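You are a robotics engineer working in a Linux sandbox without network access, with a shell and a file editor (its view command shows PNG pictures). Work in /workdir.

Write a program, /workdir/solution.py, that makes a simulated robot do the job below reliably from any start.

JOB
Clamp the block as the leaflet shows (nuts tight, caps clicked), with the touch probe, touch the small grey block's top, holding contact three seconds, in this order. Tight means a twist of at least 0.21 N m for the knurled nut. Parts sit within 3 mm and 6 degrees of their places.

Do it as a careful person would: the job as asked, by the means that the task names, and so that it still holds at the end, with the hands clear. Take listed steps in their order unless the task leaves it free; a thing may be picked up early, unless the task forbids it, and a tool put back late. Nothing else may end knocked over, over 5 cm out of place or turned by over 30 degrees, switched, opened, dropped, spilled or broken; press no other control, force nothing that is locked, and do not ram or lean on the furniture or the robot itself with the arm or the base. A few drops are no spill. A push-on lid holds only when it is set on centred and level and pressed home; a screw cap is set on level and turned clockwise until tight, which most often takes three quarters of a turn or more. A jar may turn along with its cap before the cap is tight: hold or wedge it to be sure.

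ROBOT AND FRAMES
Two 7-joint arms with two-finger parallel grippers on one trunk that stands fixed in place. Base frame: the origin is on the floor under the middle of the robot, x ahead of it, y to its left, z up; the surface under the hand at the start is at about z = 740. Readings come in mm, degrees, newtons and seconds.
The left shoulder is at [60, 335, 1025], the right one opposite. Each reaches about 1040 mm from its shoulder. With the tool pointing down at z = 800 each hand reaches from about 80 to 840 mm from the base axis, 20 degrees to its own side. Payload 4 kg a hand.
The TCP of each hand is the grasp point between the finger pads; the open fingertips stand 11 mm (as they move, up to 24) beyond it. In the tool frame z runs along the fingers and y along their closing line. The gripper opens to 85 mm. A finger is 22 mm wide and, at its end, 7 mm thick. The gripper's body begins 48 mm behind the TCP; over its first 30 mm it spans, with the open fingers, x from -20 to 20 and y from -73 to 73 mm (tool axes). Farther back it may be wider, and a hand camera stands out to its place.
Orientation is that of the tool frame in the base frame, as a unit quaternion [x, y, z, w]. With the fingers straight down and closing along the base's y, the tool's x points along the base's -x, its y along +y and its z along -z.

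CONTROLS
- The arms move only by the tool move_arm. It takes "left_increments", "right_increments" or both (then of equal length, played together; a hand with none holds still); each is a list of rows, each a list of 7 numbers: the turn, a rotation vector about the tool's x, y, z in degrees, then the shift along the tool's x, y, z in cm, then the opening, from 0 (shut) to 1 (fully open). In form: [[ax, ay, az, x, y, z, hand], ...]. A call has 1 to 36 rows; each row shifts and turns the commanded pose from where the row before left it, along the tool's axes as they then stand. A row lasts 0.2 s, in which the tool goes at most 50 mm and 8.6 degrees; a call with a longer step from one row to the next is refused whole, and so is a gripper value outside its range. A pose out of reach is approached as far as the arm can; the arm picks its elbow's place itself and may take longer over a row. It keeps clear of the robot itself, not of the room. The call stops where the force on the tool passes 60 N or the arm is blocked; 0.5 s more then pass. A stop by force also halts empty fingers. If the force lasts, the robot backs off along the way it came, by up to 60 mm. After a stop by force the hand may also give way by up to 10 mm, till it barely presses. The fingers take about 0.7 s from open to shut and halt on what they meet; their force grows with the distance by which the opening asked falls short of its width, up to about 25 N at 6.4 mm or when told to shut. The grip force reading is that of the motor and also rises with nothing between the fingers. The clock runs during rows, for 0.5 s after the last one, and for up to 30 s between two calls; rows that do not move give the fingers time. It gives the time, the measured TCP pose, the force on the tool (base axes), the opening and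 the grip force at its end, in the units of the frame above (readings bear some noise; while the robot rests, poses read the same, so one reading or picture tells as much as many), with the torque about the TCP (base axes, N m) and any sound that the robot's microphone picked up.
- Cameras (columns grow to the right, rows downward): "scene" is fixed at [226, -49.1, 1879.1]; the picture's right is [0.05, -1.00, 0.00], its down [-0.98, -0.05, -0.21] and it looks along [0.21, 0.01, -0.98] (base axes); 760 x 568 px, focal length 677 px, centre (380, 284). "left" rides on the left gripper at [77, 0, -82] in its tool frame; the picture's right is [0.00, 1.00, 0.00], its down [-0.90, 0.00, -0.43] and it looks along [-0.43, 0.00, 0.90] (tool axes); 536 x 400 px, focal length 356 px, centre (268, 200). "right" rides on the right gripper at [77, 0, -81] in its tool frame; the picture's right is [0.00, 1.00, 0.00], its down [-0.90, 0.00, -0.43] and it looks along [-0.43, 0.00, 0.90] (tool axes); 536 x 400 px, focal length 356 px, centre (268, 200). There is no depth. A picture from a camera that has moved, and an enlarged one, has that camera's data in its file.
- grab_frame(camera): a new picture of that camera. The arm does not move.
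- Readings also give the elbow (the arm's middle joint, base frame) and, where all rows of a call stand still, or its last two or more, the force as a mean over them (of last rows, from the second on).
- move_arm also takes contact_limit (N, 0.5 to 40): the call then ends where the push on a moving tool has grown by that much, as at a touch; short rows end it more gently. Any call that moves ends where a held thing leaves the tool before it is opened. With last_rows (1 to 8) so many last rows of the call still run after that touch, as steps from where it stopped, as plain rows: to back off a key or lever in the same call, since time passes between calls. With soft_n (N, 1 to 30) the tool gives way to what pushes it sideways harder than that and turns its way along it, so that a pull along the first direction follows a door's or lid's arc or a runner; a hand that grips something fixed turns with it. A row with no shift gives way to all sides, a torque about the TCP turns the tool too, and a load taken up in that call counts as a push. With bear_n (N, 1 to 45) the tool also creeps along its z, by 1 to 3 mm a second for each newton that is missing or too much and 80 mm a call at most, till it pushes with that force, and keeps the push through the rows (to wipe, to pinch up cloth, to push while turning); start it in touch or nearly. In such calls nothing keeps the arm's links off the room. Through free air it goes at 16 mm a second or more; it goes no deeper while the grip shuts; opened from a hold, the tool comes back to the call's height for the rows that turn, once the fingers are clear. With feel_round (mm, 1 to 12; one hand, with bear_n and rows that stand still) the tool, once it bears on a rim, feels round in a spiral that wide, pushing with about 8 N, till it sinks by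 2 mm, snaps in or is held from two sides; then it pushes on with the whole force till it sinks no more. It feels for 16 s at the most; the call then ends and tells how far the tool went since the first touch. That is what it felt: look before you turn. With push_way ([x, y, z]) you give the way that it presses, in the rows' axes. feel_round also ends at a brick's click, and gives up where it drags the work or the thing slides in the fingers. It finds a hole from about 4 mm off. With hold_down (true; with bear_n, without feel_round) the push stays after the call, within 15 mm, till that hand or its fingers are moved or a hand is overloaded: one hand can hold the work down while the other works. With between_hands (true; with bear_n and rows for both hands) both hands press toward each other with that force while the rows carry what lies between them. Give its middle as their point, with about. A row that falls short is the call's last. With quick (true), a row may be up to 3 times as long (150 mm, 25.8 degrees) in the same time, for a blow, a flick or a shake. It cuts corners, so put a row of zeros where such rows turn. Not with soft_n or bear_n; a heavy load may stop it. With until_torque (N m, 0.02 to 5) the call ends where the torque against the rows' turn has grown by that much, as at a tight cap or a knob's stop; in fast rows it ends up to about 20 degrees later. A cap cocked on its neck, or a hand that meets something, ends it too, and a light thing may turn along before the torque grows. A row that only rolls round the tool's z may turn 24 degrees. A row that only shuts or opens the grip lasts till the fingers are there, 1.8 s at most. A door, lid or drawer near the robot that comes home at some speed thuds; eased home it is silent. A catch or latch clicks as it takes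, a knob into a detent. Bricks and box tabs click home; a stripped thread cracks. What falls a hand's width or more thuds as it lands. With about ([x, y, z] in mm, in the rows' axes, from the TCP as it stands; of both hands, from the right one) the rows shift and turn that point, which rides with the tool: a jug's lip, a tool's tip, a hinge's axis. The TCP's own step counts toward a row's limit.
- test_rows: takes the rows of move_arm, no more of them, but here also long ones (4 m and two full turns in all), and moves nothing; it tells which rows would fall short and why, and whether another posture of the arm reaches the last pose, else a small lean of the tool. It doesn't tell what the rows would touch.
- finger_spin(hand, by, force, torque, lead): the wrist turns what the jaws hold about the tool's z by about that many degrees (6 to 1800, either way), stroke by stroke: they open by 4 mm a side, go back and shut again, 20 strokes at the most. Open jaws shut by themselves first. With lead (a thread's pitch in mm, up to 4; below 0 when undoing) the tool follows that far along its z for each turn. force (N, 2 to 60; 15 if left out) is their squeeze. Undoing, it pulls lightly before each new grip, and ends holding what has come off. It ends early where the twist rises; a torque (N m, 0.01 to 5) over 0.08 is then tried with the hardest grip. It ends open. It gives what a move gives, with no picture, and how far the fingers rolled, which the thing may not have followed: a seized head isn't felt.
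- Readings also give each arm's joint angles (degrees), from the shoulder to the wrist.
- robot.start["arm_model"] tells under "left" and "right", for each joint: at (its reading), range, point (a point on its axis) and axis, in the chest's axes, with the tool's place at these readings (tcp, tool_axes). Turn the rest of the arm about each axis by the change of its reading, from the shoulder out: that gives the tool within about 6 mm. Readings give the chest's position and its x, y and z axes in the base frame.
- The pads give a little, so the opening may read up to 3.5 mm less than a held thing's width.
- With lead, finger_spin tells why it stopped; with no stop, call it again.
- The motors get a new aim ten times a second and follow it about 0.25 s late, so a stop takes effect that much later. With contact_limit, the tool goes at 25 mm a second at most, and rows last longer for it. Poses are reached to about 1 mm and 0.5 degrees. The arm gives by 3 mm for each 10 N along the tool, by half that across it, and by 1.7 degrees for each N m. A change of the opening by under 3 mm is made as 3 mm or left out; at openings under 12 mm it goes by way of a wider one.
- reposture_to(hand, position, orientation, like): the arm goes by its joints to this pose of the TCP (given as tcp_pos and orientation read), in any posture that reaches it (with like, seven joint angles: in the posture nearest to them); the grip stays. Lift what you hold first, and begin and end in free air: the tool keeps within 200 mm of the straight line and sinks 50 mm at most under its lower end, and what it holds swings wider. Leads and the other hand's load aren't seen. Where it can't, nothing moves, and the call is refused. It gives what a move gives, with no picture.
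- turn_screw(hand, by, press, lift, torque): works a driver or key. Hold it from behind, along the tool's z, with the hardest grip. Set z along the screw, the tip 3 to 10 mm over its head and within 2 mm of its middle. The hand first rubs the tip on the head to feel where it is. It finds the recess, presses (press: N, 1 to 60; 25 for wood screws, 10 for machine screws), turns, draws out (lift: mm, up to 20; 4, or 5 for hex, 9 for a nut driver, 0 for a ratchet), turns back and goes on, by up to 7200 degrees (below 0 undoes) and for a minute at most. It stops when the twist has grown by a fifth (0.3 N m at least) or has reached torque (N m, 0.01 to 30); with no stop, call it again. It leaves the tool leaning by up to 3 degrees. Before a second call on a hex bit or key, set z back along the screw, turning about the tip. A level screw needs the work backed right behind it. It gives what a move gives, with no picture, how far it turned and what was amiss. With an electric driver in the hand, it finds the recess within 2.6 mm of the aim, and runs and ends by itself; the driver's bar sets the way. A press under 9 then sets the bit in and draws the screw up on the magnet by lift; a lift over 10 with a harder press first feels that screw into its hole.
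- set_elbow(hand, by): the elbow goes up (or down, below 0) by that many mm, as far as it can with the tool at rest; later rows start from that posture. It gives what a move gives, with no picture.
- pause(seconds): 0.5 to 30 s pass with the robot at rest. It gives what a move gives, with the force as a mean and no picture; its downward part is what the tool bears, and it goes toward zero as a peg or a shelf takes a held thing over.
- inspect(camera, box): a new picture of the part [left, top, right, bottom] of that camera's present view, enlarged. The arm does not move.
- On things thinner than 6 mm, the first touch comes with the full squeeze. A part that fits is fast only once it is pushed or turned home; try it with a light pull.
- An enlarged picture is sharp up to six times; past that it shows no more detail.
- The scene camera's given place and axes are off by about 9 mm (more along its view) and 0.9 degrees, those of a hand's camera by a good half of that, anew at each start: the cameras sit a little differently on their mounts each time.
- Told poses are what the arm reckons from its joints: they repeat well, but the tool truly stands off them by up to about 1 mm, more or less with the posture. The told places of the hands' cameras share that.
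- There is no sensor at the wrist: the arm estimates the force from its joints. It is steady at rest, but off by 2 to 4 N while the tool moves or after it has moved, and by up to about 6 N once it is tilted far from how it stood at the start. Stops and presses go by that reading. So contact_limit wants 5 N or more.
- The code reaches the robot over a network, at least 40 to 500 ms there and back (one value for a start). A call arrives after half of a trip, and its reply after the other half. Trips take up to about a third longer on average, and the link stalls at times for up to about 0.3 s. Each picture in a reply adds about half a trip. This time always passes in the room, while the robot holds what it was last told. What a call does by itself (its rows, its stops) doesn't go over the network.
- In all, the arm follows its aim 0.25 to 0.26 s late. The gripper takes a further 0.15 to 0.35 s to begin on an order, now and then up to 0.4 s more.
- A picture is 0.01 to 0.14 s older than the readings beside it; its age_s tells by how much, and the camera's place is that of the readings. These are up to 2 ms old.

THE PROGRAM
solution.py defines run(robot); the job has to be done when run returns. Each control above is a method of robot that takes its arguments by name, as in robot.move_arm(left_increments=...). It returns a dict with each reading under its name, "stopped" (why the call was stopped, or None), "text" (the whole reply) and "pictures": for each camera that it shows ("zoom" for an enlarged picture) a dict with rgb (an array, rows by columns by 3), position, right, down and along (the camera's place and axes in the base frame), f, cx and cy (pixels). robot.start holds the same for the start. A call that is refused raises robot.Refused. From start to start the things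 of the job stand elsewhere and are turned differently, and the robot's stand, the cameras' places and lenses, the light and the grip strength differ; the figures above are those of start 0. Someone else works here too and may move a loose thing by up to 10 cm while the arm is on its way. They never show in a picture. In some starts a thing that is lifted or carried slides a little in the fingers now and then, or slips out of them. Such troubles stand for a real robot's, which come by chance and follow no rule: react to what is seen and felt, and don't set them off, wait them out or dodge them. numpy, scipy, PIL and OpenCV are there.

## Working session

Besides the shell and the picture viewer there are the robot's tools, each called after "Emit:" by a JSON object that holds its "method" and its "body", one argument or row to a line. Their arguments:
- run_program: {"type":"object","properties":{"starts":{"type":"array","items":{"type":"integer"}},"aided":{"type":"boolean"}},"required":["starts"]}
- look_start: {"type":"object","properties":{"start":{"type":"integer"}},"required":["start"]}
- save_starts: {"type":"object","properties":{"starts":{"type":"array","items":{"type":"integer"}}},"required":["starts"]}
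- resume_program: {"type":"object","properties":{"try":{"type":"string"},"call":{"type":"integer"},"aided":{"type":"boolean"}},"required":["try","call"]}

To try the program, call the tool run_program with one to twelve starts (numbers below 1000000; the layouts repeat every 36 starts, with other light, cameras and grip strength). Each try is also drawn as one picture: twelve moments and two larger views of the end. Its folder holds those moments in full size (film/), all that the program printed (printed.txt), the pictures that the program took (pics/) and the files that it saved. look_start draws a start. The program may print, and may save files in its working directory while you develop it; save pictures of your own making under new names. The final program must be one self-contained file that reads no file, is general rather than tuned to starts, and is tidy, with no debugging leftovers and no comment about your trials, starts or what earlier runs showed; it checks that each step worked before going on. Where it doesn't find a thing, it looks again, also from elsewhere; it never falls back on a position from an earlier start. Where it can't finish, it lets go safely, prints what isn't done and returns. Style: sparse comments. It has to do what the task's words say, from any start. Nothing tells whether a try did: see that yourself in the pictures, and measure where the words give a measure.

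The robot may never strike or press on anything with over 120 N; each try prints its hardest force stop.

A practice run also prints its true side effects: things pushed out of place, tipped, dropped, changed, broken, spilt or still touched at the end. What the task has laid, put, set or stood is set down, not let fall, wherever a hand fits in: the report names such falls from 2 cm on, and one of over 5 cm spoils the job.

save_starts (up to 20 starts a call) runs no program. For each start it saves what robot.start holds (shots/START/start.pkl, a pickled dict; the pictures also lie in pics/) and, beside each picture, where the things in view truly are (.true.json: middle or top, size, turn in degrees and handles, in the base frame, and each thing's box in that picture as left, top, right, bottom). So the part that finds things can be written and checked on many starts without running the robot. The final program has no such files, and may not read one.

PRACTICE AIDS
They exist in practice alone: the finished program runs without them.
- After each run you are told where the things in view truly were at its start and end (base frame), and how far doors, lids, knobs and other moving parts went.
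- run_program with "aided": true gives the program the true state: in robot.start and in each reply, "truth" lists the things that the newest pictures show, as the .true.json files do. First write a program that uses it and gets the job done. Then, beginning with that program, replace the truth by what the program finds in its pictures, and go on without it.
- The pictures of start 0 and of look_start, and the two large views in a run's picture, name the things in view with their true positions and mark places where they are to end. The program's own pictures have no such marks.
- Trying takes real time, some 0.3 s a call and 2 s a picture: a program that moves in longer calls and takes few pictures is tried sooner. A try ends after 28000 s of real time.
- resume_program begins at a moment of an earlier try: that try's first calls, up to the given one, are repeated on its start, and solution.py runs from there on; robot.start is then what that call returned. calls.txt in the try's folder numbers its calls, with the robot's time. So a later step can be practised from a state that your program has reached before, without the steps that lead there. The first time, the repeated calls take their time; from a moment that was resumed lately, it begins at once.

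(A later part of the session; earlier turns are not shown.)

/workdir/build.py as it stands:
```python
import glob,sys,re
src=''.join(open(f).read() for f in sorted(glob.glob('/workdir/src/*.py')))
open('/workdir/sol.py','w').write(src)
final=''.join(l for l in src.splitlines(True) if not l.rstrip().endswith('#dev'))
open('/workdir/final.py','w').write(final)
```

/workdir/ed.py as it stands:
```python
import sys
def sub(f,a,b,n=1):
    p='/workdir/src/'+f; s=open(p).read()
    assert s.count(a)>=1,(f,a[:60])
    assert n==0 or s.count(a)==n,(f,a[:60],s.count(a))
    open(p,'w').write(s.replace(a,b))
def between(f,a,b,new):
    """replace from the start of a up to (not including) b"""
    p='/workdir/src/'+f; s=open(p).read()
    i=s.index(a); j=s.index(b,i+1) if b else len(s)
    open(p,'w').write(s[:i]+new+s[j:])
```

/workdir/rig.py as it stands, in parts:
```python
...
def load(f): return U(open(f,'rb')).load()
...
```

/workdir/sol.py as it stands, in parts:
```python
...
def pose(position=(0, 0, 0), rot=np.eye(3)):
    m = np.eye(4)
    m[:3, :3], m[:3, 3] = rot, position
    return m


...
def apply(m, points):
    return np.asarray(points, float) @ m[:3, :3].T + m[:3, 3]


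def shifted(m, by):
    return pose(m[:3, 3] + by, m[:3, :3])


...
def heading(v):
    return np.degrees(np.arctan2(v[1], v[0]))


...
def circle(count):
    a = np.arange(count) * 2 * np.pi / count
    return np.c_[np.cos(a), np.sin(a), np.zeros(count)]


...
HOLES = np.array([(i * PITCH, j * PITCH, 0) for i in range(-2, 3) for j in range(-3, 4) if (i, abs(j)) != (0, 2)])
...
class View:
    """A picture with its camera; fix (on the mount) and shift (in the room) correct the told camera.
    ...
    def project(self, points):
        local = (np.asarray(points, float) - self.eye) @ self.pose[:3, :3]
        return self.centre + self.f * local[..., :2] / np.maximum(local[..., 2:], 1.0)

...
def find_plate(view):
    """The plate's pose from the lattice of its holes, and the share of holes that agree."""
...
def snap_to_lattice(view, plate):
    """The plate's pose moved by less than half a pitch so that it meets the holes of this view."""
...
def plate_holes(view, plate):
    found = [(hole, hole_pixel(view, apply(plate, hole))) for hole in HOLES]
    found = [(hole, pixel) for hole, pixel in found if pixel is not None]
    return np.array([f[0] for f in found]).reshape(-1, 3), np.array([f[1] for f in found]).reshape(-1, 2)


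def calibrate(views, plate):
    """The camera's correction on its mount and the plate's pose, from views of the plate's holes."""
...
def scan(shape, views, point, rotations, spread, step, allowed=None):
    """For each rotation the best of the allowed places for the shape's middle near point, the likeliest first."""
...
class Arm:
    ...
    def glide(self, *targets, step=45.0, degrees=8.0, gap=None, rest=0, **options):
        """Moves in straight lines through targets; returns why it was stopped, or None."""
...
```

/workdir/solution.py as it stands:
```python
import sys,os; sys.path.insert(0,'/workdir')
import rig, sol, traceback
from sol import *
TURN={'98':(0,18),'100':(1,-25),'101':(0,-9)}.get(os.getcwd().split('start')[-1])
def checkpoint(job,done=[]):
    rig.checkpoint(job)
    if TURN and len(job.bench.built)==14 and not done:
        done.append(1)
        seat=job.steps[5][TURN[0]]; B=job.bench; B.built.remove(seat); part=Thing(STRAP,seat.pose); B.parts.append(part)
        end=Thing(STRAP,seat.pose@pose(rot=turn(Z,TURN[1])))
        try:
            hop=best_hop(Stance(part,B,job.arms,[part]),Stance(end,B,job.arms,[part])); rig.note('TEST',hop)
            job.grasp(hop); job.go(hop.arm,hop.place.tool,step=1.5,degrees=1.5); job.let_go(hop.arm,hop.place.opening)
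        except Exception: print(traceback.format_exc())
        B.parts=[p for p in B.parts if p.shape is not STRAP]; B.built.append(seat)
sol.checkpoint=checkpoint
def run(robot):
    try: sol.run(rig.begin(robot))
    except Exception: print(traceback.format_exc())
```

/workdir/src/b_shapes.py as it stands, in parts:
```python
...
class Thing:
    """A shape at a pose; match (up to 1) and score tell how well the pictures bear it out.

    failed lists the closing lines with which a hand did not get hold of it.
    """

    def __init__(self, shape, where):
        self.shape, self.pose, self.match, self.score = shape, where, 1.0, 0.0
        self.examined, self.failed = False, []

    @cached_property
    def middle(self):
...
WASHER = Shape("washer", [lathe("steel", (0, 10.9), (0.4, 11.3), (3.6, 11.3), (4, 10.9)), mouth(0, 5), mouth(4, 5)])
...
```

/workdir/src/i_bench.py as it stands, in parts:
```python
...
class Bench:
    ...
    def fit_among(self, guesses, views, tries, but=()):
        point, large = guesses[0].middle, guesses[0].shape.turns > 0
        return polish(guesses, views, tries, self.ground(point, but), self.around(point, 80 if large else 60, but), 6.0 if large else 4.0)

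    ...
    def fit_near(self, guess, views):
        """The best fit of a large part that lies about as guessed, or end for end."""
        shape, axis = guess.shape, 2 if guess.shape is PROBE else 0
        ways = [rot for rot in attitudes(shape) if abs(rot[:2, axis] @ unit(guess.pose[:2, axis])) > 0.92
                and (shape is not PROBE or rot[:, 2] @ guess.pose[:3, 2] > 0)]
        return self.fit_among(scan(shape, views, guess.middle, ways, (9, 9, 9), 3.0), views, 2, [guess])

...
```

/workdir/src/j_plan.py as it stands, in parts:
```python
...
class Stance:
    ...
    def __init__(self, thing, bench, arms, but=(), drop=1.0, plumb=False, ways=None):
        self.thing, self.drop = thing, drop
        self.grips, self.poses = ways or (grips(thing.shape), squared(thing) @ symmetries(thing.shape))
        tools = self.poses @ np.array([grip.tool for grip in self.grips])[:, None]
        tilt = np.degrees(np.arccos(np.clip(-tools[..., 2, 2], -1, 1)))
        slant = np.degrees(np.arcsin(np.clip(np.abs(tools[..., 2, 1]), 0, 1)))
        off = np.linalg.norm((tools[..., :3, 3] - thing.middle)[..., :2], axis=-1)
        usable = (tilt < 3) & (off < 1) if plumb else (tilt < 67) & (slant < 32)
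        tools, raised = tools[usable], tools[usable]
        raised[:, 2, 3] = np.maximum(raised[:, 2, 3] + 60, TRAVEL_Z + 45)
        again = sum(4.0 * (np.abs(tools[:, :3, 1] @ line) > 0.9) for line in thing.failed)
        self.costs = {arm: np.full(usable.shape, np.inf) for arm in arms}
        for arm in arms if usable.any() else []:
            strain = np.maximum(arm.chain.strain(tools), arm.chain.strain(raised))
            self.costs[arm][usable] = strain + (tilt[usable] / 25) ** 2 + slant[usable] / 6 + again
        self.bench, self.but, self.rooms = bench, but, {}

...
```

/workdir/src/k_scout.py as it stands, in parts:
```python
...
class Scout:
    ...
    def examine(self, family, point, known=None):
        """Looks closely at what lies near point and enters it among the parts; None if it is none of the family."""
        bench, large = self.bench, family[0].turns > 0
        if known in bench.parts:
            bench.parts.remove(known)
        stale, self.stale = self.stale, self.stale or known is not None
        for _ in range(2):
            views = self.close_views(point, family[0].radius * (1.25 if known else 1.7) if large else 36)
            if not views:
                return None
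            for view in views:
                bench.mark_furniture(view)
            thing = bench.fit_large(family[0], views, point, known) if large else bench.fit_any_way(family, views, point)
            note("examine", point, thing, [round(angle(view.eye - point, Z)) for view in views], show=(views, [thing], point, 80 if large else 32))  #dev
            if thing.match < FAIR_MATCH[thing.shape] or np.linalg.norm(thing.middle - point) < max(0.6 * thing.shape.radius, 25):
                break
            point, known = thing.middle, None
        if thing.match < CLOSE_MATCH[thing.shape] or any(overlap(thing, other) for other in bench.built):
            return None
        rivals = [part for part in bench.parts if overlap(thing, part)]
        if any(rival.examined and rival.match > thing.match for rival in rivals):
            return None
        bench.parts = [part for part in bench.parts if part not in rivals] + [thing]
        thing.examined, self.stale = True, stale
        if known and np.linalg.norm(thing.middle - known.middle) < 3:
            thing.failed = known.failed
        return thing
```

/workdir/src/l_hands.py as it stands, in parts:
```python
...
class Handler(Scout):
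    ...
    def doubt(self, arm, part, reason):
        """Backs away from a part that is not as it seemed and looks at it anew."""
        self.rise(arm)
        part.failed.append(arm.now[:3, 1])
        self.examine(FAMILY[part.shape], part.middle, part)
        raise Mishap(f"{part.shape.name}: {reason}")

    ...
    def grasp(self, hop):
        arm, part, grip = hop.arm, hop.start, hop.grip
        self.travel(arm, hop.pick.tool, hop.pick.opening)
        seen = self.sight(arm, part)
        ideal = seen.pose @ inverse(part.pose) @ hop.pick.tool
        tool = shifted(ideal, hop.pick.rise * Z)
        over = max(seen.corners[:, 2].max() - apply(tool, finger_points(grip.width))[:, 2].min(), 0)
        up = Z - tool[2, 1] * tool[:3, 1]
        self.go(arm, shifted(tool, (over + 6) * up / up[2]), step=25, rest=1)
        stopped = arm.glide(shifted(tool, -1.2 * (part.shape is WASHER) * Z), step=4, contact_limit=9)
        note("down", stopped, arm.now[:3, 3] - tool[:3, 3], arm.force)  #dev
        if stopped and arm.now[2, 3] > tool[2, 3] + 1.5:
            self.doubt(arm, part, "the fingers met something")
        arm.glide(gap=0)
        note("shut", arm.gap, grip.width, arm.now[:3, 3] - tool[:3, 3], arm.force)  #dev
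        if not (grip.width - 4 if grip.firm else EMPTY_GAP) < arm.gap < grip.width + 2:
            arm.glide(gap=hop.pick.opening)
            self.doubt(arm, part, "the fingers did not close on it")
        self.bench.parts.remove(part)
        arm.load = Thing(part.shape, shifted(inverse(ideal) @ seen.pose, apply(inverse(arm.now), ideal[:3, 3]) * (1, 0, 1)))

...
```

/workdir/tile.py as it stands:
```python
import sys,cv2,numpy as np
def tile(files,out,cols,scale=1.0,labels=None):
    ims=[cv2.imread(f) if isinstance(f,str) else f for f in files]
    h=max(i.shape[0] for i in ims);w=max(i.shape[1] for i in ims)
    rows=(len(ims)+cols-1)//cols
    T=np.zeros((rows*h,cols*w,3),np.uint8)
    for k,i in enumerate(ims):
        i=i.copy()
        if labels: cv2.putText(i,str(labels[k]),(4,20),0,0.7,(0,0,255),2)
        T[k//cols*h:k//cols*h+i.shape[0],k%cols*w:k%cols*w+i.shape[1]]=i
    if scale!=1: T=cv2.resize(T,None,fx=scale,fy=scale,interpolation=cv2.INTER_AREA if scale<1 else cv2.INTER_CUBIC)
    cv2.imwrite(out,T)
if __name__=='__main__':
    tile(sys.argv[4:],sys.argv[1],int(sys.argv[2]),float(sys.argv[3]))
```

```bash
cd /workdir; python3 - <<'E'
from ed import *
sub('i_bench.py','''        return self.fit_among(scan(shape, views, guess.middle, ways, (9, 9, 9), 3.0), views, 2, [guess])''','''        return self.fit_among(scan(shape, views, guess.middle, ways or [guess.pose[:3, :3]], (9, 9, 9), 3.0), views, 2, [guess])''')
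E
./lg 020_start106 200 | awk '$1>=200 && $1<=300' | cut -c1-230
```

```text
208 346 leads [] [(0.74, 'g pin', [488.0, 15.0, 748.0]), (0.69, 'g pin', [492.0, 8.0, 747.0]), (0.6, 'g pin', [615.0, 197.0, 754.0]), (0.57, 'g pin', [615.0, 245.0, 754.0]), (0.48, 'g pin', [567.0, -2
214 384 examine [488.26 14.84 748.06] <pin [488.4, 15.2, 748.0] t89 h-64 m0.58> [35, 36, 37] [n019]
214 384 search [<probe [471.6, -69.4, 753.8] t90 h-71 m0.56>, <clamp [775.8, -201.0, 746.0] t0 h-79 m0.75>, <washer [613.2, 247.3, 767.1] t0 h36 m0.82>, <washer [613.2, 201.0, 767.1] t0 h-34 m0.77>, <
214 384 hop 24.8 right grip 45 c2.4 <pin [470.1, 131.2, 748.0] t89 h179 m0.48> (c6.2 yaw179 tilt44 open27 rise0.6) -> <pin [559.1, 65.2, 763.5] t0 h0 m1.00> (c4.3 yaw-45 tilt45 open27 rise0.0) 
217 407 sight <pin [469.3, 130.7, 748.0] t89 h179 m0.57> [-0.82 -0.43 -0. ] [n020]
219 411 down None [0.24 0.89 0.1 ] [-1.8 -0.4 -0.2] 
220 412 shut 15.6 16 [0.34 0.79 0.3 ] [-1.7 -0.3 0.1] 
226 427 load 0.34 0.34 [0.04 0.07 -0.01] [0. -0.05 0. ] 15.6 [n021]
227 427 built [(' pin', 0.67), (' pin', 0.71)] 
227 427 plate error [-0.32 -0.03 -0.55] 
229 431 feed STOP7 touch[-0.07 0.28 16.5 ] [-2.9 0.8 0.6] 
231 432 load 0.33 0.33 [-0.07 -0.04 0.01] [-0. 0.03 -0. ] 15.6 [n022]
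232 432 built [(' pin', 0.69), (' pin', 0.71)] 
232 432 plate error [-0.2 0.12 -0.38] 
234 436 feed STOP7 touch[0.41 0.19 16.46] [-1.7 1.3 1.9] 
235 445 felt [-2.19 3.29 4.26] [-2.5 1. 2.3] ['chest position: [-0.1, 0.0, 1024.8]', 'chest axes: [[1.0, 0.0, 0.0], [0.0, 1.0, 0.0], [0.0, 0.0, 1.0]]', 'STOP5 it sank and bears again, or is held from 
236 446 feed None [-0.1 -0.4 4.26] [-2.1 -0.1 2.4] 
237 448 feed STOP5 touch[-0.2 -0.1 3.66] [-1.5 0.1 0.8] 
239 449 load 0.33 0.33 [-0.14 -0.04 -0.02] [-0. 0. -0.] 15.6 [n023]
240 449 built [(' pin', 0.67), (' pin', 0.7)] 
240 449 plate error [-0.55 0.18 -0.43] 
242 453 feed STOP7 touch[0.2 1.05 15.82] [-2. 0.4 0.2] 
243 458 felt [-2.9 3.15 5.72] [-2.1 0.4 2.5] ['chest position: [-0.1, 0.0, 1024.8]', 'chest axes: [[1.0, 0.0, 0.0], [0.0, 1.0, 0.0], [0.0, 0.0, 1.0]]', 'STOP5 it sank and bears again, or is held from 
244 459 feed None [0.1 0.3 5.62] [-3.9 -0.1 4.4] 
245 460 feed None [0.2 0.4 5.02] [-5.6 -1.4 9.8] 
245 460 MISHAP locating pin: does not go in 
250 472 set down None [-0.91 1.35 0.69] [-1.9 1.1 1.9] 
259 484 examine [359.09 -44.91 760.51] <pin [361.9, -46.8, 760.5] t0 h20 m0.71> [35, 35, 34] [n024]
259 484 hop 10.0 right grip 0 c0.0 <pin [361.9, -46.8, 760.5] t0 h20 m0.71> (c0.0 yaw45 tilt0 open27 rise0.0) -> <pin [559.1, 65.2, 763.5] t0 h0 m1.00> (c0.0 yaw45 tilt0 open27 rise0.0) 
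261 487 sight <pin [361.8, -46.9, 760.5] t0 h25 m0.55> [-0.06 -0.17 -0. ] [n025]
263 490 down None [0.85 0.47 0.78] [-3.2 1.7 1. ] 
264 492 shut 15.6 16 [0.85 0.47 0.88] [-3.1 1.7 1.1] 
269 498 load 0.51 0.51 [-0.16 0.08 0.09] [0.03 -0.43 0. ] 15.6 [n026]
270 498 built [(' pin', 0.58), (' pin', 0.67)] 
270 498 plate error [0.09 -0.1 0.33] 
272 503 feed None [-0.04 -0.2 11.56] [-2.8 -0.3 0.7] 
273 504 feed None [-0.14 0.2 3.16] [-2.9 -0.2 1.5] 
274 506 feed None [-0.04 0. -0.04] [-4.6 -0.8 3.8] 
279 510 confirm <pin [559.1, 65.2, 763.4] t0 h-77 m0.68> [0.03 0.03 -0.1 ] True [n027]
279 510 == checkpoint 279 
279 510 hop 21.0 left grip 89 c8.9 <pin [488.4, 15.2, 748.0] t89 h-64 m0.58> (c2.2 yaw9 tilt0 open49 rise0.0) -> <pin [364.1, -49.9, 748.0] t89 h-64 m1.00> (c0.0 yaw-50 tilt0 open53 rise0.0) 
282 531 sight <pin [488.3, 15.0, 748.0] t89 h-64 m0.56> [-0.09 -0.23 -0. ] [n028]
284 534 down None [0.53 -0.1 -0.02] [-1. -2. 1.2] 
285 536 shut 41.2 42 [0.53 -0.4 0.08] [-1. -2. 1.2] 
290 548 set down None [-0.17 -0.05 0.16] [-2. -0.5 3.1] 
299 560 examine [364.09 -49.91 748.05] <pin [366.2, -52.2, 748.0] t89 h-125 m0.59> [36, 36, 37] [n029]
299 560 hop 21.3 left grip 45 c2.4 <pin [366.2, -52.2, 748.0] t89 h-125 m0.59> (c4.6 yaw-125 tilt44 open27 rise0.4) -> <pin [559.1, -4.8, 763.5] t0 h0 m1.00> (c4.4 yaw-135 tilt45 open27 rise0.0) 
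```

```bash
cd /workdir; python3 - <<'E'
from ed import *
sub('b_shapes.py','failed lists the closing lines with which a hand did not get hold of it.','failed lists the arms and closing lines that did not get hold of it.')
sub('l_hands.py','part.failed.append(arm.now[:3, 1])','part.failed.append((arm, arm.now[:3, 1]))')
sub('j_plan.py','''        again = sum(4.0 * (np.abs(tools[:, :3, 1] @ line) > 0.9) for line in thing.failed)
''','')
sub('j_plan.py','''            self.costs[arm][usable] = strain''','''            again = sum(3.0 * (np.abs(tools[:, :3, 1] @ line) > 0.9) + 2.0 * (arm is other) for other, line in thing.failed)
            self.costs[arm][usable] = strain''')
sub('k_scout.py','''        if known and np.linalg.norm(thing.middle - known.middle) < 3:
''','''        if known and np.linalg.norm(thing.middle - known.middle) < 0.4 * thing.shape.radius:
''')
sub('l_hands.py','''        stopped = arm.glide(shifted(tool, -1.2 * (part.shape is WASHER) * Z), step=4, contact_limit=9)
''','''        deeper = 1.2 * min((part.shape is WASHER) + len(part.failed), 3)
        stopped = arm.glide(shifted(tool, -deeper * Z), step=4, contact_limit=9)
''')
E
sed -n '/def sight/,/return seen/p' src/l_hands.py; grep -h "not where it was" runs/019_*/log.txt runs/020_*/log.txt | wc -l
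```

```text
    def sight(self, arm, part):
        """The part as the hand's camera sees it from above."""
        view = arm.look(part.middle, part.shape.radius + 12)
        self.bench.mark_furniture(view)
        others = self.bench.around(part.middle, 60, [part])
        seen = refine(part, [view], others, slack=(5, 5, 0, 0, 0, 5 if part.shape.turns or part.tilt > 10 else 0))
        judge(seen, [Witness(view, part.shape, seen.middle, 2)], others)
        note("sight", seen, seen.middle - part.middle, show=([view], [seen], part.middle, part.shape.radius + 10))  #dev
        if np.linalg.norm(seen.middle - part.middle) > 4 or seen.match < FAIR_MATCH[part.shape]:
            if len(part.failed) < 2:
                self.doubt(arm, part, "not where it was")
            return part
        return seen
3
```

```bash
cd /workdir; python3 build.py; cp devsol.py solution.py; cat solution.py; python3 -c "import sol"
```

```text
import sys; sys.path.insert(0,'/workdir')
import rig, sol, traceback
def run(robot):
    try: sol.run(rig.begin(robot))
    except Exception: print(traceback.format_exc())
```

Emit:
{"method": "run_program", "body": {
  "starts": [100,20,82,88,89,92,96,99,105,136]
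}}

```text
start 100: the program ran to its end; ended at 2152 s after 887 calls; force stops 0; side effects: none; picture: runs/021_start100/film.png
truly, at the start (base frame, mm): locating pin middle [537.0, -46.0, 760.0], turned -86.0 degrees; locating pin middle [459.0, 154.0, 760.0], turned 51.0 degrees; locating pin middle [506.0, 20.0, 760.0], turned 129.0 degrees; locating pin middle [522.0, 103.0, 748.0], turned 92.0 degrees; copper chill plate middle [585.0, -238.0, 755.0], turned -90.0 degrees; small grey block middle [699.0, -349.0, 773.0], turned 85.0 degrees; heel post middle [762.0, 24.0, 753.0], turned 90.0 degrees; brass bush middle [705.0, 372.0, 746.0], turned -89.0 degrees; small strap clamp middle [449.0, -134.0, 746.0], turned -172.0 degrees; thick washer middle [664.0, 151.0, 767.0], turned 90.0 degrees; heel post middle [800.0, 66.0, 753.0], turned -140.0 degrees; brass bush middle [578.0, 191.0, 764.0], turned -171.0 degrees; small strap clamp middle [484.0, -265.0, 746.0], turned -139.0 degrees; thick washer middle [664.0, 197.0, 767.0], turned 90.0 degrees; knurled nut middle [673.0, -54.0, 766.0], turned -56.0 degrees; spatter cap middle [651.0, -102.0, 766.0], turned -166.0 degrees
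truly, at the end (base frame, mm): locating pin middle [610.0, 16.0, 763.0], turned 46.0 degrees; locating pin middle [680.0, 15.0, 763.0], turned 129.0 degrees; locating pin middle [610.0, -55.0, 763.0], turned -45.0 degrees; copper chill plate middle [644.0, -21.0, 761.0], turned -90.0 degrees; small grey block middle [645.0, -20.0, 795.0], turned 90.0 degrees; heel post middle [645.0, 85.0, 756.0], turned 45.0 degrees; small strap clamp middle [645.0, 58.0, 776.0], turned 90.0 degrees; thick washer middle [645.0, 50.0, 784.0], turned 64.0 degrees; small strap clamp middle [645.0, -96.0, 776.0], turned -90.0 degrees; thick washer middle [645.0, -90.0, 784.0], turned 101.0 degrees; knurled nut middle [645.0, -90.0, 794.0], turned -112.0 degrees; spatter cap middle [645.0, 50.0, 815.0], turned -46.0 degrees; knurled nut middle [645.0, 50.0, 794.0], turned -123.0 degrees; touch probe middle [863.0, -344.0, 753.0], turned -12.0 degrees; yellow hose middle [512.0, -459.0, 744.0]; orange hose middle [512.0, -503.0, 744.0]

start 20: the program ran to its end; ended at 1913 s after 666 calls; force stops 0; side effects: none; picture: runs/021_start20/film.png
truly, at the start (base frame, mm): locating pin middle [335.0, 288.0, 760.0], turned -29.0 degrees; locating pin middle [440.0, 166.0, 760.0], turned -29.0 degrees; locating pin middle [661.0, 204.0, 760.0], turned 46.0 degrees; locating pin middle [523.0, 221.0, 760.0], turned 162.0 degrees; copper chill plate middle [485.0, -138.0, 755.0], turned -90.0 degrees; small grey block middle [612.0, -219.0, 777.0], turned -84.0 degrees; heel post middle [409.0, 285.0, 753.0], turned 23.0 degrees; brass bush middle [655.0, 389.0, 746.0], turned -87.0 degrees; small strap clamp middle [350.0, 66.0, 746.0], turned -44.0 degrees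; thick washer middle [564.0, 251.0, 767.0], turned 90.0 degrees; heel post middle [348.0, 374.0, 753.0], turned 71.0 degrees; brass bush middle [431.0, 423.0, 746.0], turned -37.0 degrees; small strap clamp middle [706.0, 125.0, 746.0], turned -80.0 degrees; thick washer middle [564.0, 297.0, 767.0], turned 90.0 degrees; knurled nut middle [608.0, 297.0, 766.0], turned -94.0 degrees; spatter cap middle [394.0, 425.0, 748.0], turned -159.0 degrees
truly, at the end (base frame, mm): locating pin middle [510.0, 45.0, 763.0], turned -44.0 degrees; locating pin middle [510.0, 115.0, 763.0], turned -44.0 degrees; locating pin middle [580.0, 45.0, 763.0], turned 16.0 degrees; locating pin middle [580.0, 115.0, 763.0], turned 147.0 degrees; copper chill plate middle [544.0, 81.0, 761.0], turned -90.0 degrees; small grey block middle [545.0, 82.0, 795.0], turned 90.0 degrees; heel post middle [545.0, 185.0, 756.0], turned -40.0 degrees; small strap clamp middle [546.0, 157.0, 776.0], turned 84.0 degrees; thick washer middle [545.0, 10.0, 784.0], turned 62.0 degrees; heel post middle [545.0, -25.0, 756.0], turned -20.0 degrees; brass bush middle [545.0, 10.0, 764.0], turned -67.0 degrees; small strap clamp middle [545.0, 3.0, 776.0], turned -91.0 degrees; thick washer middle [545.0, 150.0, 784.0], turned 84.0 degrees; knurled nut middle [545.0, 10.0, 794.0], turned -173.0 degrees; spatter cap middle [545.0, 150.0, 815.0], turned 166.0 degrees; knurled nut middle [545.0, 150.0, 794.0], turned 137.0 degrees

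start 82: the program ran to its end; ended at 1228 s after 549 calls; force stops 0; side effects: none; picture: runs/021_start82/film.png
truly, at the start (base frame, mm): locating pin middle [424.0, 246.0, 760.0], turned 152.0 degrees; locating pin middle [544.0, -28.0, 760.0], turned 15.0 degrees; locating pin middle [474.0, 450.0, 760.0], turned -86.0 degrees; locating pin middle [390.0, 291.0, 760.0], turned -21.0 degrees; copper chill plate middle [585.0, -138.0, 755.0], turned -90.0 degrees; small grey block middle [781.0, -269.0, 771.0], turned 132.0 degrees; heel post middle [537.0, 329.0, 753.0], turned 140.0 degrees; brass bush middle [475.0, 331.0, 746.0], turned -133.0 degrees; small strap clamp middle [761.0, -117.0, 746.0], turned -23.0 degrees; thick washer middle [664.0, 251.0, 767.0], turned 90.0 degrees; heel post middle [479.0, 376.0, 753.0], turned -167.0 degrees; brass bush middle [653.0, 352.0, 764.0], turned 120.0 degrees; small strap clamp middle [871.0, -231.0, 746.0], turned 153.0 degrees; thick washer middle [664.0, 297.0, 767.0], turned 90.0 degrees; knurled nut middle [570.0, 113.0, 766.0], turned -149.0 degrees; spatter cap middle [683.0, 147.0, 766.0], turned 64.0 degrees
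truly, at the end (base frame, mm): locating pin middle [610.0, 115.0, 763.0], turned 168.0 degrees; locating pin middle [680.0, 45.0, 763.0], turned -1.0 degrees; locating pin middle [680.0, 115.0, 763.0], turned -115.0 degrees; locating pin middle [610.0, 45.0, 763.0], turned -81.0 degrees; copper chill plate middle [646.0, 80.0, 761.0], turned -90.0 degrees; small grey block middle [646.0, 81.0, 795.0], turned -90.0 degrees; heel post middle [645.0, -25.0, 756.0], turned 65.0 degrees; small strap clamp middle [645.0, 157.0, 776.0], turned 89.0 degrees; thick washer middle [645.0, 10.0, 784.0], turned 61.0 degrees; heel post middle [645.0, 185.0, 756.0], turned 133.0 degrees; brass bush middle [645.0, 10.0, 764.0], turned 120.0 degrees; small strap clamp middle [645.0, 4.0, 776.0], turned -90.0 degrees; thick washer middle [645.0, 150.0, 784.0], turned 89.0 degrees; knurled nut middle [645.0, 150.0, 794.0], turned 168.0 degrees; spatter cap middle [645.0, 150.0, 815.0], turned 64.0 degrees; knurled nut middle [645.0, 10.0, 794.0], turned -27.0 degrees

start 88: the program ran to its end; ended at 1158 s after 524 calls; force stops 0; side effects: none; picture: runs/021_start88/film.png
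truly, at the start (base frame, mm): locating pin middle [585.0, -6.0, 760.0], turned -21.0 degrees; locating pin middle [446.0, 70.0, 760.0], turned 105.0 degrees; locating pin middle [681.0, 283.0, 760.0], turned 118.0 degrees; locating pin middle [600.0, 468.0, 760.0], turned 18.0 degrees; copper chill plate middle [526.0, -88.0, 755.0], turned -89.0 degrees; small grey block middle [742.0, -232.0, 771.0], turned -143.0 degrees; heel post middle [348.0, 159.0, 753.0], turned -16.0 degrees; brass bush middle [656.0, 324.0, 746.0], turned 21.0 degrees; small strap clamp middle [678.0, 42.0, 746.0], turned -70.0 degrees; thick washer middle [564.0, 301.0, 767.0], turned 90.0 degrees; heel post middle [350.0, 364.0, 753.0], turned -167.0 degrees; brass bush middle [402.0, 416.0, 746.0], turned -9.0 degrees; small strap clamp middle [764.0, -138.0, 746.0], turned 130.0 degrees; thick washer middle [564.0, 347.0, 767.0], turned 90.0 degrees; knurled nut middle [708.0, 390.0, 748.0], turned -146.0 degrees; spatter cap middle [493.0, 236.0, 766.0], turned 4.0 degrees
truly, at the end (base frame, mm): locating pin middle [580.0, 165.0, 763.0], turned -6.0 degrees; locating pin middle [580.0, 95.0, 763.0], turned 90.0 degrees; locating pin middle [510.0, 165.0, 763.0], turned 118.0 degrees; locating pin middle [510.0, 95.0, 763.0], turned -12.0 degrees; copper chill plate middle [544.0, 130.0, 761.0], turned -90.0 degrees; small grey block middle [546.0, 131.0, 795.0], turned -90.0 degrees; heel post middle [545.0, 235.0, 756.0], turned -46.0 degrees; brass bush middle [545.0, 200.0, 764.0], turned 6.0 degrees; small strap clamp middle [545.0, 207.0, 776.0], turned 90.0 degrees; thick washer middle [545.0, 60.0, 784.0], turned 44.0 degrees; small strap clamp middle [545.0, 53.0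, 776.0], turned -90.0 degrees; thick washer middle [544.0, 200.0, 784.0], turned 86.0 degrees; knurled nut middle [545.0, 200.0, 794.0], turned 143.0 degrees; spatter cap middle [545.0, 200.0, 815.0], turned 5.0 degrees; knurled nut middle [545.0, 60.0, 794.0], turned 63.0 degrees; spatter cap middle [545.0, 60.0, 815.0], turned 129.0 degrees

start 89: the program ran to its end; ended at 1518 s after 697 calls; force stops 0; side effects: none; picture: runs/021_start89/film.png
truly, at the start (base frame, mm): locating pin middle [474.0, 43.0, 760.0], turned -24.0 degrees; locating pin middle [775.0, 69.0, 760.0], turned -77.0 degrees; locating pin middle [418.0, 167.0, 760.0], turned -156.0 degrees; locating pin middle [583.0, 125.0, 760.0], turned -162.0 degrees; copper chill plate middle [585.0, -238.0, 755.0], turned -90.0 degrees; small grey block middle [694.0, -330.0, 773.0], turned 23.0 degrees; heel post middle [460.0, 278.0, 753.0], turned 179.0 degrees; brass bush middle [624.0, -105.0, 764.0], turned -22.0 degrees; small strap clamp middle [816.0, -310.0, 746.0], turned 71.0 degrees; thick washer middle [664.0, 151.0, 767.0], turned 90.0 degrees; heel post middle [759.0, 257.0, 753.0], turned 62.0 degrees; brass bush middle [755.0, 145.0, 746.0], turned -171.0 degrees; small strap clamp middle [422.0, -85.0, 746.0], turned -160.0 degrees; thick washer middle [664.0, 197.0, 767.0], turned 90.0 degrees; knurled nut middle [569.0, 226.0, 766.0], turned 109.0 degrees; spatter cap middle [704.0, 66.0, 766.0], turned 23.0 degrees
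truly, at the end (base frame, mm): locating pin middle [680.0, 15.0, 763.0], turned -24.0 degrees; locating pin middle [680.0, -55.0, 763.0], turned -107.0 degrees; locating pin middle [610.0, -55.0, 763.0], turned -156.0 degrees; small grey block middle [645.0, -19.0, 795.0], turned 90.0 degrees; small strap clamp middle [645.0, -97.0, 776.0], turned -91.0 degrees; small strap clamp middle [644.0, 58.0, 776.0], turned 90.0 degrees; knurled nut middle [645.0, 50.0, 794.0], turned 40.0 degrees; spatter cap middle [645.0, -90.0, 815.0], turned -6.0 degrees; knurled nut middle [645.0, -90.0, 794.0], turned -52.0 degrees; spatter cap middle [645.0, 50.0, 815.0], turned -46.0 degrees; touch probe middle [562.0, -359.0, 755.0], turned -130.0 degrees; yellow hose middle [512.0, -459.0, 744.0]; orange hose middle [512.0, -503.0, 744.0]; white hose middle [512.0, -416.0, 744.0]; black hose middle [512.0, -547.0, 744.0]; yellow hose plug middle [364.0, -459.0, 747.0], turned 90.0 degrees

start 92: the program ran to its end; ended at 1350 s after 633 calls; force stops 0; side effects: none; picture: runs/021_start92/film.png
truly, at the start (base frame, mm): locating pin middle [335.0, 288.0, 760.0], turned -29.0 degrees; locating pin middle [440.0, 166.0, 760.0], turned -29.0 degrees; locating pin middle [661.0, 204.0, 760.0], turned 46.0 degrees; locating pin middle [523.0, 221.0, 760.0], turned 162.0 degrees; copper chill plate middle [485.0, -138.0, 755.0], turned -90.0 degrees; small grey block middle [612.0, -219.0, 777.0], turned -84.0 degrees; heel post middle [409.0, 285.0, 753.0], turned 23.0 degrees; brass bush middle [655.0, 389.0, 746.0], turned -87.0 degrees; small strap clamp middle [350.0, 66.0, 746.0], turned -44.0 degrees; thick washer middle [564.0, 251.0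, 767.0], turned 90.0 degrees; heel post middle [348.0, 374.0, 753.0], turned 71.0 degrees; brass bush middle [431.0, 423.0, 746.0], turned -37.0 degrees; small strap clamp middle [706.0, 125.0, 746.0], turned -80.0 degrees; thick washer middle [564.0, 297.0, 767.0], turned 90.0 degrees; knurled nut middle [608.0, 297.0, 766.0], turned -94.0 degrees; spatter cap middle [394.0, 425.0, 748.0], turned -159.0 degrees
truly, at the end (base frame, mm): locating pin middle [510.0, 45.0, 763.0], turned -44.0 degrees; locating pin middle [510.0, 115.0, 763.0], turned -43.0 degrees; locating pin middle [580.0, 45.0, 763.0], turned 16.0 degrees; locating pin middle [580.0, 115.0, 763.0], turned 147.0 degrees; copper chill plate middle [546.0, 80.0, 761.0], turned -90.0 degrees; small grey block middle [545.0, 81.0, 795.0], turned 91.0 degrees; small strap clamp middle [544.0, 157.0, 776.0], turned 89.0 degrees; small strap clamp middle [545.0, 3.0, 776.0], turned -90.0 degrees; knurled nut middle [545.0, 10.0, 794.0], turned -175.0 degrees; spatter cap middle [545.0, 150.0, 815.0], turned 171.0 degrees; knurled nut middle [545.0, 150.0, 794.0], turned 155.0 degrees; spatter cap middle [545.0, 10.0, 815.0], turned 175.0 degrees; touch probe middle [371.0, -123.0, 753.0], turned 128.0 degrees; powder hopper middle [535.0, 470.0, 788.0], turned -90.0 degrees; black hose middle [412.0, -447.0, 744.0]; black hose plug middle [560.0, -447.0, 747.0], turned 90.0 degrees

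start 96: the program ran to its end; ended at 1340 s after 617 calls; force stops 0; side effects: none; picture: runs/021_start96/film.png
truly, at the start (base frame, mm): locating pin middle [461.0, 144.0, 760.0], turned -132.0 degrees; locating pin middle [493.0, 320.0, 760.0], turned 132.0 degrees; locating pin middle [497.0, 276.0, 760.0], turned -167.0 degrees; locating pin middle [779.0, 46.0, 760.0], turned 101.0 degrees; copper chill plate middle [585.0, -238.0, 755.0], turned -90.0 degrees; small grey block middle [505.0, 9.0, 771.0], turned 81.0 degrees; heel post middle [763.0, 237.0, 753.0], turned -36.0 degrees; brass bush middle [499.0, 188.0, 746.0], turned -130.0 degrees; small strap clamp middle [770.0, -167.0, 746.0], turned 119.0 degrees; thick washer middle [664.0, 151.0, 767.0], turned 90.0 degrees; heel post middle [439.0, 236.0, 753.0], turned 126.0 degrees; brass bush middle [604.0, 239.0, 764.0], turned 154.0 degrees; small strap clamp middle [802.0, -313.0, 746.0], turned -94.0 degrees; thick washer middle [664.0, 197.0, 767.0], turned 90.0 degrees; knurled nut middle [562.0, 386.0, 748.0], turned 101.0 degrees; spatter cap middle [608.0, -55.0, 766.0], turned -38.0 degrees
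truly, at the end (base frame, mm): locating pin middle [610.0, 15.0, 763.0], turned -146.0 degrees; locating pin middle [680.0, 15.0, 763.0], turned 102.0 degrees; locating pin middle [610.0, -55.0, 763.0], turned 178.0 degrees; locating pin middle [680.0, -55.0, 763.0], turned 71.0 degrees; copper chill plate middle [645.0, -20.0, 761.0], turned -90.0 degrees; small grey block middle [646.0, -20.0, 795.0], turned 90.0 degrees; small strap clamp middle [645.0, 57.0, 776.0], turned 90.0 degrees; thick washer middle [645.0, 50.0, 784.0], turned 62.0 degrees; heel post middle [645.0, 85.0, 756.0], turned 82.0 degrees; brass bush middle [645.0, -90.0, 764.0], turned 78.0 degrees; small strap clamp middle [646.0, -97.0, 776.0], turned -90.0 degrees; thick washer middle [645.0, -89.0, 784.0], turned 62.0 degrees; knurled nut middle [645.0, 50.0, 794.0], turned 14.0 degrees; spatter cap middle [645.0, -90.0, 815.0], turned -50.0 degrees; knurled nut middle [645.0, -90.0, 794.0], turned 115.0 degrees; spatter cap middle [645.0, 50.0, 815.0], turned 61.0 degrees

start 99: the program ran to its end; ended at 1371 s after 636 calls; force stops 0; side effects: none; picture: runs/021_start99/film.png
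truly, at the start (base frame, mm): locating pin middle [457.0, 45.0, 760.0], turned 56.0 degrees; locating pin middle [419.0, 79.0, 760.0], turned -46.0 degrees; locating pin middle [515.0, 164.0, 760.0], turned -87.0 degrees; locating pin middle [426.0, 369.0, 760.0], turned -10.0 degrees; copper chill plate middle [537.0, -190.0, 755.0], turned -92.0 degrees; small grey block middle [434.0, -174.0, 771.0], turned -4.0 degrees; heel post middle [427.0, 261.0, 753.0], turned -52.0 degrees; brass bush middle [749.0, 142.0, 746.0], turned -100.0 degrees; small strap clamp middle [673.0, -335.0, 746.0], turned 109.0 degrees; thick washer middle [614.0, 201.0, 767.0], turned 90.0 degrees; heel post middle [748.0, 313.0, 753.0], turned -147.0 degrees; brass bush middle [492.0, 198.0, 746.0], turned -116.0 degrees; small strap clamp middle [735.0, -192.0, 746.0], turned -69.0 degrees; thick washer middle [614.0, 247.0, 767.0], turned 90.0 degrees; knurled nut middle [531.0, 111.0, 766.0], turned 179.0 degrees; spatter cap middle [709.0, 167.0, 748.0], turned 17.0 degrees
truly, at the end (base frame, mm): locating pin middle [560.0, -5.0, 763.0], turned 56.0 degrees; locating pin middle [630.0, 65.0, 763.0], turned -45.0 degrees; locating pin middle [630.0, -5.0, 763.0], turned -117.0 degrees; locating pin middle [560.0, 65.0, 763.0], turned -55.0 degrees; copper chill plate middle [595.0, 31.0, 761.0], turned -90.0 degrees; small grey block middle [595.0, 30.0, 795.0], turned 90.0 degrees; heel post middle [595.0, 135.0, 756.0], turned -96.0 degrees; brass bush middle [595.0, 100.0, 764.0], turned -100.0 degrees; small strap clamp middle [596.0, -46.0, 776.0], turned -90.0 degrees; thick washer middle [595.0, 100.0, 784.0], turned 64.0 degrees; heel post middle [595.0, -75.0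, 756.0], turned -168.0 degrees; small strap clamp middle [594.0, 107.0, 776.0], turned 90.0 degrees; thick washer middle [595.0, -40.0, 784.0], turned 65.0 degrees; knurled nut middle [595.0, -40.0, 794.0], turned 74.0 degrees; spatter cap middle [595.0, 100.0, 815.0], turned 4.0 degrees; knurled nut middle [595.0, 100.0, 794.0], turned -145.0 degrees

start 105: the program ran to its end; ended at 1499 s after 661 calls; force stops 0; side effects: none; picture: runs/021_start105/film.png
truly, at the start (base frame, mm): locating pin middle [453.0, 355.0, 760.0], turned 160.0 degrees; locating pin middle [745.0, 14.0, 760.0], turned -67.0 degrees; locating pin middle [543.0, 149.0, 760.0], turned -40.0 degrees; locating pin middle [499.0, 150.0, 760.0], turned -19.0 degrees; copper chill plate middle [585.0, -238.0, 755.0], turned -90.0 degrees; small grey block middle [712.0, -238.0, 781.0], turned 34.0 degrees; heel post middle [747.0, 290.0, 753.0], turned -153.0 degrees; brass bush middle [472.0, -51.0, 746.0], turned -76.0 degrees; small strap clamp middle [861.0, -345.0, 746.0], turned -158.0 degrees; thick washer middle [664.0, 151.0, 767.0], turned 90.0 degrees; heel post middle [553.0, 361.0, 753.0], turned -179.0 degrees; brass bush middle [473.0, 11.0, 746.0], turned -117.0 degrees; small strap clamp middle [530.0, -85.0, 746.0], turned -68.0 degrees; thick washer middle [664.0, 197.0, 767.0], turned 90.0 degrees; knurled nut middle [680.0, 21.0, 766.0], turned -60.0 degrees; spatter cap middle [625.0, 17.0, 766.0], turned -60.0 degrees
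truly, at the end (base frame, mm): locating pin middle [610.0, -55.0, 763.0], turned 130.0 degrees; locating pin middle [680.0, -55.0, 763.0], turned -82.0 degrees; locating pin middle [680.0, 15.0, 763.0], turned -55.0 degrees; locating pin middle [610.0, 15.0, 763.0], turned -34.0 degrees; copper chill plate middle [644.0, -21.0, 761.0], turned -90.0 degrees; small grey block middle [646.0, -19.0, 795.0], turned 90.0 degrees; brass bush middle [645.0, 50.0, 764.0], turned -66.0 degrees; small strap clamp middle [644.0, -96.0, 776.0], turned -93.0 degrees; thick washer middle [645.0, 50.0, 784.0], turned 62.0 degrees; heel post middle [645.0, 85.0, 756.0], turned 130.0 degrees; small strap clamp middle [645.0, 58.0, 776.0], turned 90.0 degrees; thick washer middle [646.0, -90.0, 784.0], turned 79.0 degrees; knurled nut middle [645.0, -90.0, 794.0], turned -152.0 degrees; spatter cap middle [645.0, 50.0, 815.0], turned 57.0 degrees; knurled nut middle [645.0, 50.0, 794.0], turned 134.0 degrees; spatter cap middle [645.0, -90.0, 815.0], turned 72.0 degrees

start 136: the program ran to its end; ended at 1556 s after 648 calls; force stops 0; side effects: none; picture: runs/021_start136/film.png
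truly, at the start (base frame, mm): locating pin middle [537.0, -46.0, 760.0], turned -86.0 degrees; locating pin middle [459.0, 154.0, 760.0], turned 51.0 degrees; locating pin middle [506.0, 20.0, 760.0], turned 129.0 degrees; locating pin middle [522.0, 103.0, 748.0], turned 92.0 degrees; copper chill plate middle [585.0, -238.0, 755.0], turned -90.0 degrees; small grey block middle [699.0, -349.0, 773.0], turned 85.0 degrees; heel post middle [762.0, 24.0, 753.0], turned 90.0 degrees; brass bush middle [705.0, 372.0, 746.0], turned -89.0 degrees; small strap clamp middle [449.0, -134.0, 746.0], turned -172.0 degrees; thick washer middle [664.0, 151.0, 767.0], turned 90.0 degrees; heel post middle [800.0, 66.0, 753.0], turned -140.0 degrees; brass bush middle [578.0, 191.0, 764.0], turned -171.0 degrees; small strap clamp middle [484.0, -265.0, 746.0], turned -139.0 degrees; thick washer middle [664.0, 197.0, 767.0], turned 90.0 degrees; knurled nut middle [673.0, -54.0, 766.0], turned -56.0 degrees; spatter cap middle [651.0, -102.0, 766.0], turned -166.0 degrees
truly, at the end (base frame, mm): locating pin middle [680.0, -55.0, 763.0], turned -86.0 degrees; locating pin middle [610.0, 15.0, 763.0], turned 36.0 degrees; locating pin middle [680.0, 16.0, 763.0], turned 129.0 degrees; locating pin middle [610.0, -55.0, 763.0], turned -41.0 degrees; copper chill plate middle [645.0, -20.0, 761.0], turned -90.0 degrees; small grey block middle [645.0, -19.0, 795.0], turned 90.0 degrees; heel post middle [645.0, 86.0, 756.0], turned 44.0 degrees; brass bush middle [645.0, -89.0, 764.0], turned -103.0 degrees; small strap clamp middle [645.0, 58.0, 776.0], turned 90.0 degrees; thick washer middle [645.0, 50.0, 784.0], turned 61.0 degrees; brass bush middle [645.0, 50.0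, 764.0], turned 175.0 degrees; small strap clamp middle [645.0, -97.0, 776.0], turned -91.0 degrees; thick washer middle [645.0, -90.0, 784.0], turned 31.0 degrees; knurled nut middle [645.0, -90.0, 794.0], turned -127.0 degrees; spatter cap middle [645.0, 50.0, 815.0], turned -60.0 degrees; knurled nut middle [645.0, 50.0, 794.0], turned -127.0 degrees
```

```bash
cd /workdir; cat > sm <<'E'
#!/bin/bash
for d in runs/$1_*; do echo "== $d held $(grep -c '[0-9] held ' $d/log.txt) snap $(grep -c 'heard: snap' $d/log.txt) tight $(grep -c 'torque asked' $d/log.txt) thud $(grep -c 'thud' $d/log.txt)"; grep -E 'MISHAP|Not done|Error|While|off track' $d/log.txt | cut -c1-170; done
E
chmod +x sm; ./sm 021; tail -2 v/mem.txt
```

```text
== runs/021_start100 held 1 snap 2 tight 2 thud 1
390 815/861/100 MISHAP strap clamp: the fingers did not close on it  
480 980/1024/111 MISHAP washer: slipped out of the hand  
636 1635/1655/125 off track left (np.float64(8.260653635742958), np.float64(0.31641118610452285)) ["left joints allow a turn about the tool's z of: [210.0, -210.0]", 'che
659 1677/1702/128 off track right (np.float64(8.296255914059214), np.float64(0.3971681318593844)) ["right joints allow a turn about the tool's z of: [250.0, -100.0]", 'ch
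665 1687/1709/128 MISHAP touch probe: slipped out of the hand  
813 2005/1986/152 MISHAP touch probe: slipped out of the hand  
== runs/021_start105 held 1 snap 2 tight 2 thud 0
82 169/224/36 MISHAP spatter cap: the fingers did not close on it  
586 1383/1482/87 off track left (np.float64(10.668123517517657), np.float64(0.8343159355384239)) ["left joints allow a turn about the tool's z of: [210.0, -160.0]", 'ches
623 1440/1536/89 off track right (np.float64(7.472064153627199), np.float64(0.10620161774603051)) ["right joints allow a turn about the tool's z of: [320.0, -150.0]", 'ch
== runs/021_start136 held 1 snap 2 tight 2 thud 0
541 1361/1360/91 off track left (np.float64(8.357778367908855), np.float64(0.38033153995624264)) ["left joints allow a turn about the tool's z of: [210.0, -210.0]", 'ches
564 1400/1397/93 off track right (np.float64(7.8886509502995175), np.float64(0.32865082342094054)) ["right joints allow a turn about the tool's z of: [250.0, -100.0]", 'c
== runs/021_start20 held 1 snap 2 tight 2 thud 0
26 57/42/3 MISHAP the left camera does not make out the plate's holes  
52 101/77/5 MISHAP the left camera does not make out the plate's holes  
78 145/122/8 MISHAP the left camera does not make out the plate's holes  
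492 1274/1329/68 MISHAP knurled nut: not home  
558 1696/1794/80 off track left (np.float64(9.864818306779693), np.float64(0.7706825924571528)) ["left joints allow a turn about the tool's z of: [220.0, -160.0]", 'chest
623 1826/1908/91 off track left (np.float64(7.358661959973332), np.float64(0.443983646794643)) ["left joints allow a turn about the tool's z of: [140.0, -150.0]", 'chest 
== runs/021_start82 held 1 snap 2 tight 2 thud 0
502 1147/1202/67 off track left (np.float64(10.696256074101685), np.float64(0.6714912068264423)) ["left joints allow a turn about the tool's z of: [210.0, -210.0]", 'ches
== runs/021_start88 held 1 snap 2 tight 2 thud 0
== runs/021_start89 held 1 snap 2 tight 2 thud 0
362 608/717/113 MISHAP strap clamp: the fingers did not close on it  
592 1334/1465/140 off track right (np.float64(9.575146361549573), np.float64(0.21021858480849503)) ["right joints allow a turn about the tool's z of: [360.0, -90.0]", 'ch
== runs/021_start92 held 1 snap 2 tight 2 thud 0
590 1278/1323/100 MISHAP touch probe: not where it was  
== runs/021_start96 held 1 snap 2 tight 2 thud 0
552 1243/1328/97 off track left (np.float64(6.5469099010449), np.float64(0.22968138132553886)) ["left joints allow a turn about the tool's z of: [210.0, -210.0]", 'chest 
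575 1275/1360/99 off track right (np.float64(8.791874161840944), np.float64(0.13315906582691225)) ["right joints allow a turn about the tool's z of: [260.0, -180.0]", 'ch
== runs/021_start99 held 1 snap 2 tight 2 thud 0
306 492/545/61 MISHAP heel post: the fingers did not close on it  
570 1270/1374/84 off track left (np.float64(6.610699421867263), np.float64(0.12846788723401356)) ["left joints allow a turn about the tool's z of: [240.0, -180.0]", 'ches
378
380
```

```bash
cd /workdir; cat > t46.py <<'E'
import rig,glob,re,sys,json
from rig import *
from PIL import Image
d='runs/021_start20'
fs=[f for f in sorted(glob.glob(d+'/pics/*_left.json')) if 0<int(f.split('/')[-1][:3])<=104]
print([f.split('/')[-1][:3] for f in fs])
V=lambda f:View(dict(json.load(open(f)),rgb=np.array(Image.open(f[:-4]+'png').convert('RGB'))))
vs=[V(f) for f in fs[:12]]
plate,share=find_plate(vs[0]); print(plate[:3,3],heading(plate[:3,0]),share)
ims=[]
for v in vs[:12]:
    g=snap_to_lattice(v,plate); h,p=plate_holes(v,g); print(len(h),g[:3,3]-plate[:3,3])
    im=v.rgb.copy()
    for q in v.project(apply(g,HOLES)): cv2.circle(im,tuple(int(x) for x in q),2,(255,0,0),-1)
    for q in p: cv2.circle(im,tuple(int(x) for x in q),5,(0,255,0),1)
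    ims.append(im)
print(calibrate(vs[1:12],plate))
tile(ims,'v/a.png',4)
E
python3 t46.py; head -8 runs/021_start20/log.txt | cut -c1-200
```

```text
['006', '009', '011', '014', '017', '019', '022', '025', '027', '030', '032', '034', '039', '042', '044', '047', '050', '053', '055', '058', '060', '063', '065', '067', '072', '075', '077', '080', '082', '085', '087', '089', '092', '094', '096', '098', '103']
[540.  84. 758.] 0.0 0.91218567
0 [1. 0. 0.]
3 [-1.33  3.67  0.  ]
2 [-4.5  3.   0. ]
3 [8.  0.5 0. ]
5 [ 0.33 -8.33  0.  ]
9 [ 2.  -2.5  0. ]
0 [4.5 1.5 0. ]
0 [8.5 4.  0. ]
0 [ 9.22 12.22  0.  ]
0 [ 4.33 12.67  0.  ]
0 [-0.5 11.5  0. ]
0 [-5.  11.5  0. ]
None
26 57/42/3 MISHAP the left camera does not make out the plate's holes  
52 101/77/5 MISHAP the left camera does not make out the plate's holes  
78 145/122/8 MISHAP the left camera does not make out the plate's holes  
127 228/200/12 plate [546.02  79.45 758.  ] -0.0075833314634627625 [ 0.77 -1.02  0.11] 
127 228/236/32 survey [<plate [486.1, -138.5, 755.0] t0 h90 m0.91>, <probe [370.1, -124.4, 752.8] t90 h-141 m0.53>, <clamp [351.4, 64.8, 746.0] t0 h136 m0.84>, <clamp [706.7, 124.5, 746.0] t0 h99 m0.7
133 258/254/33 examine [ 615.02 -242.55  747.  ] <block [613.1, -219.8, 777.0] t5 h96 m0.50> [36, 35, 34] [n001]
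140 274/269/34 examine [687.02 108.45 747.  ] <cap [687.4, 108.9, 748.0] t90 h-170 m0.68> [34, 37, 36] [n002]
146 285/279/35 examine [393.02 429.45 747.  ] <cap [395.4, 424.7, 748.1] t0 h49 m0.69> [36, 36, 36] [n003]
```

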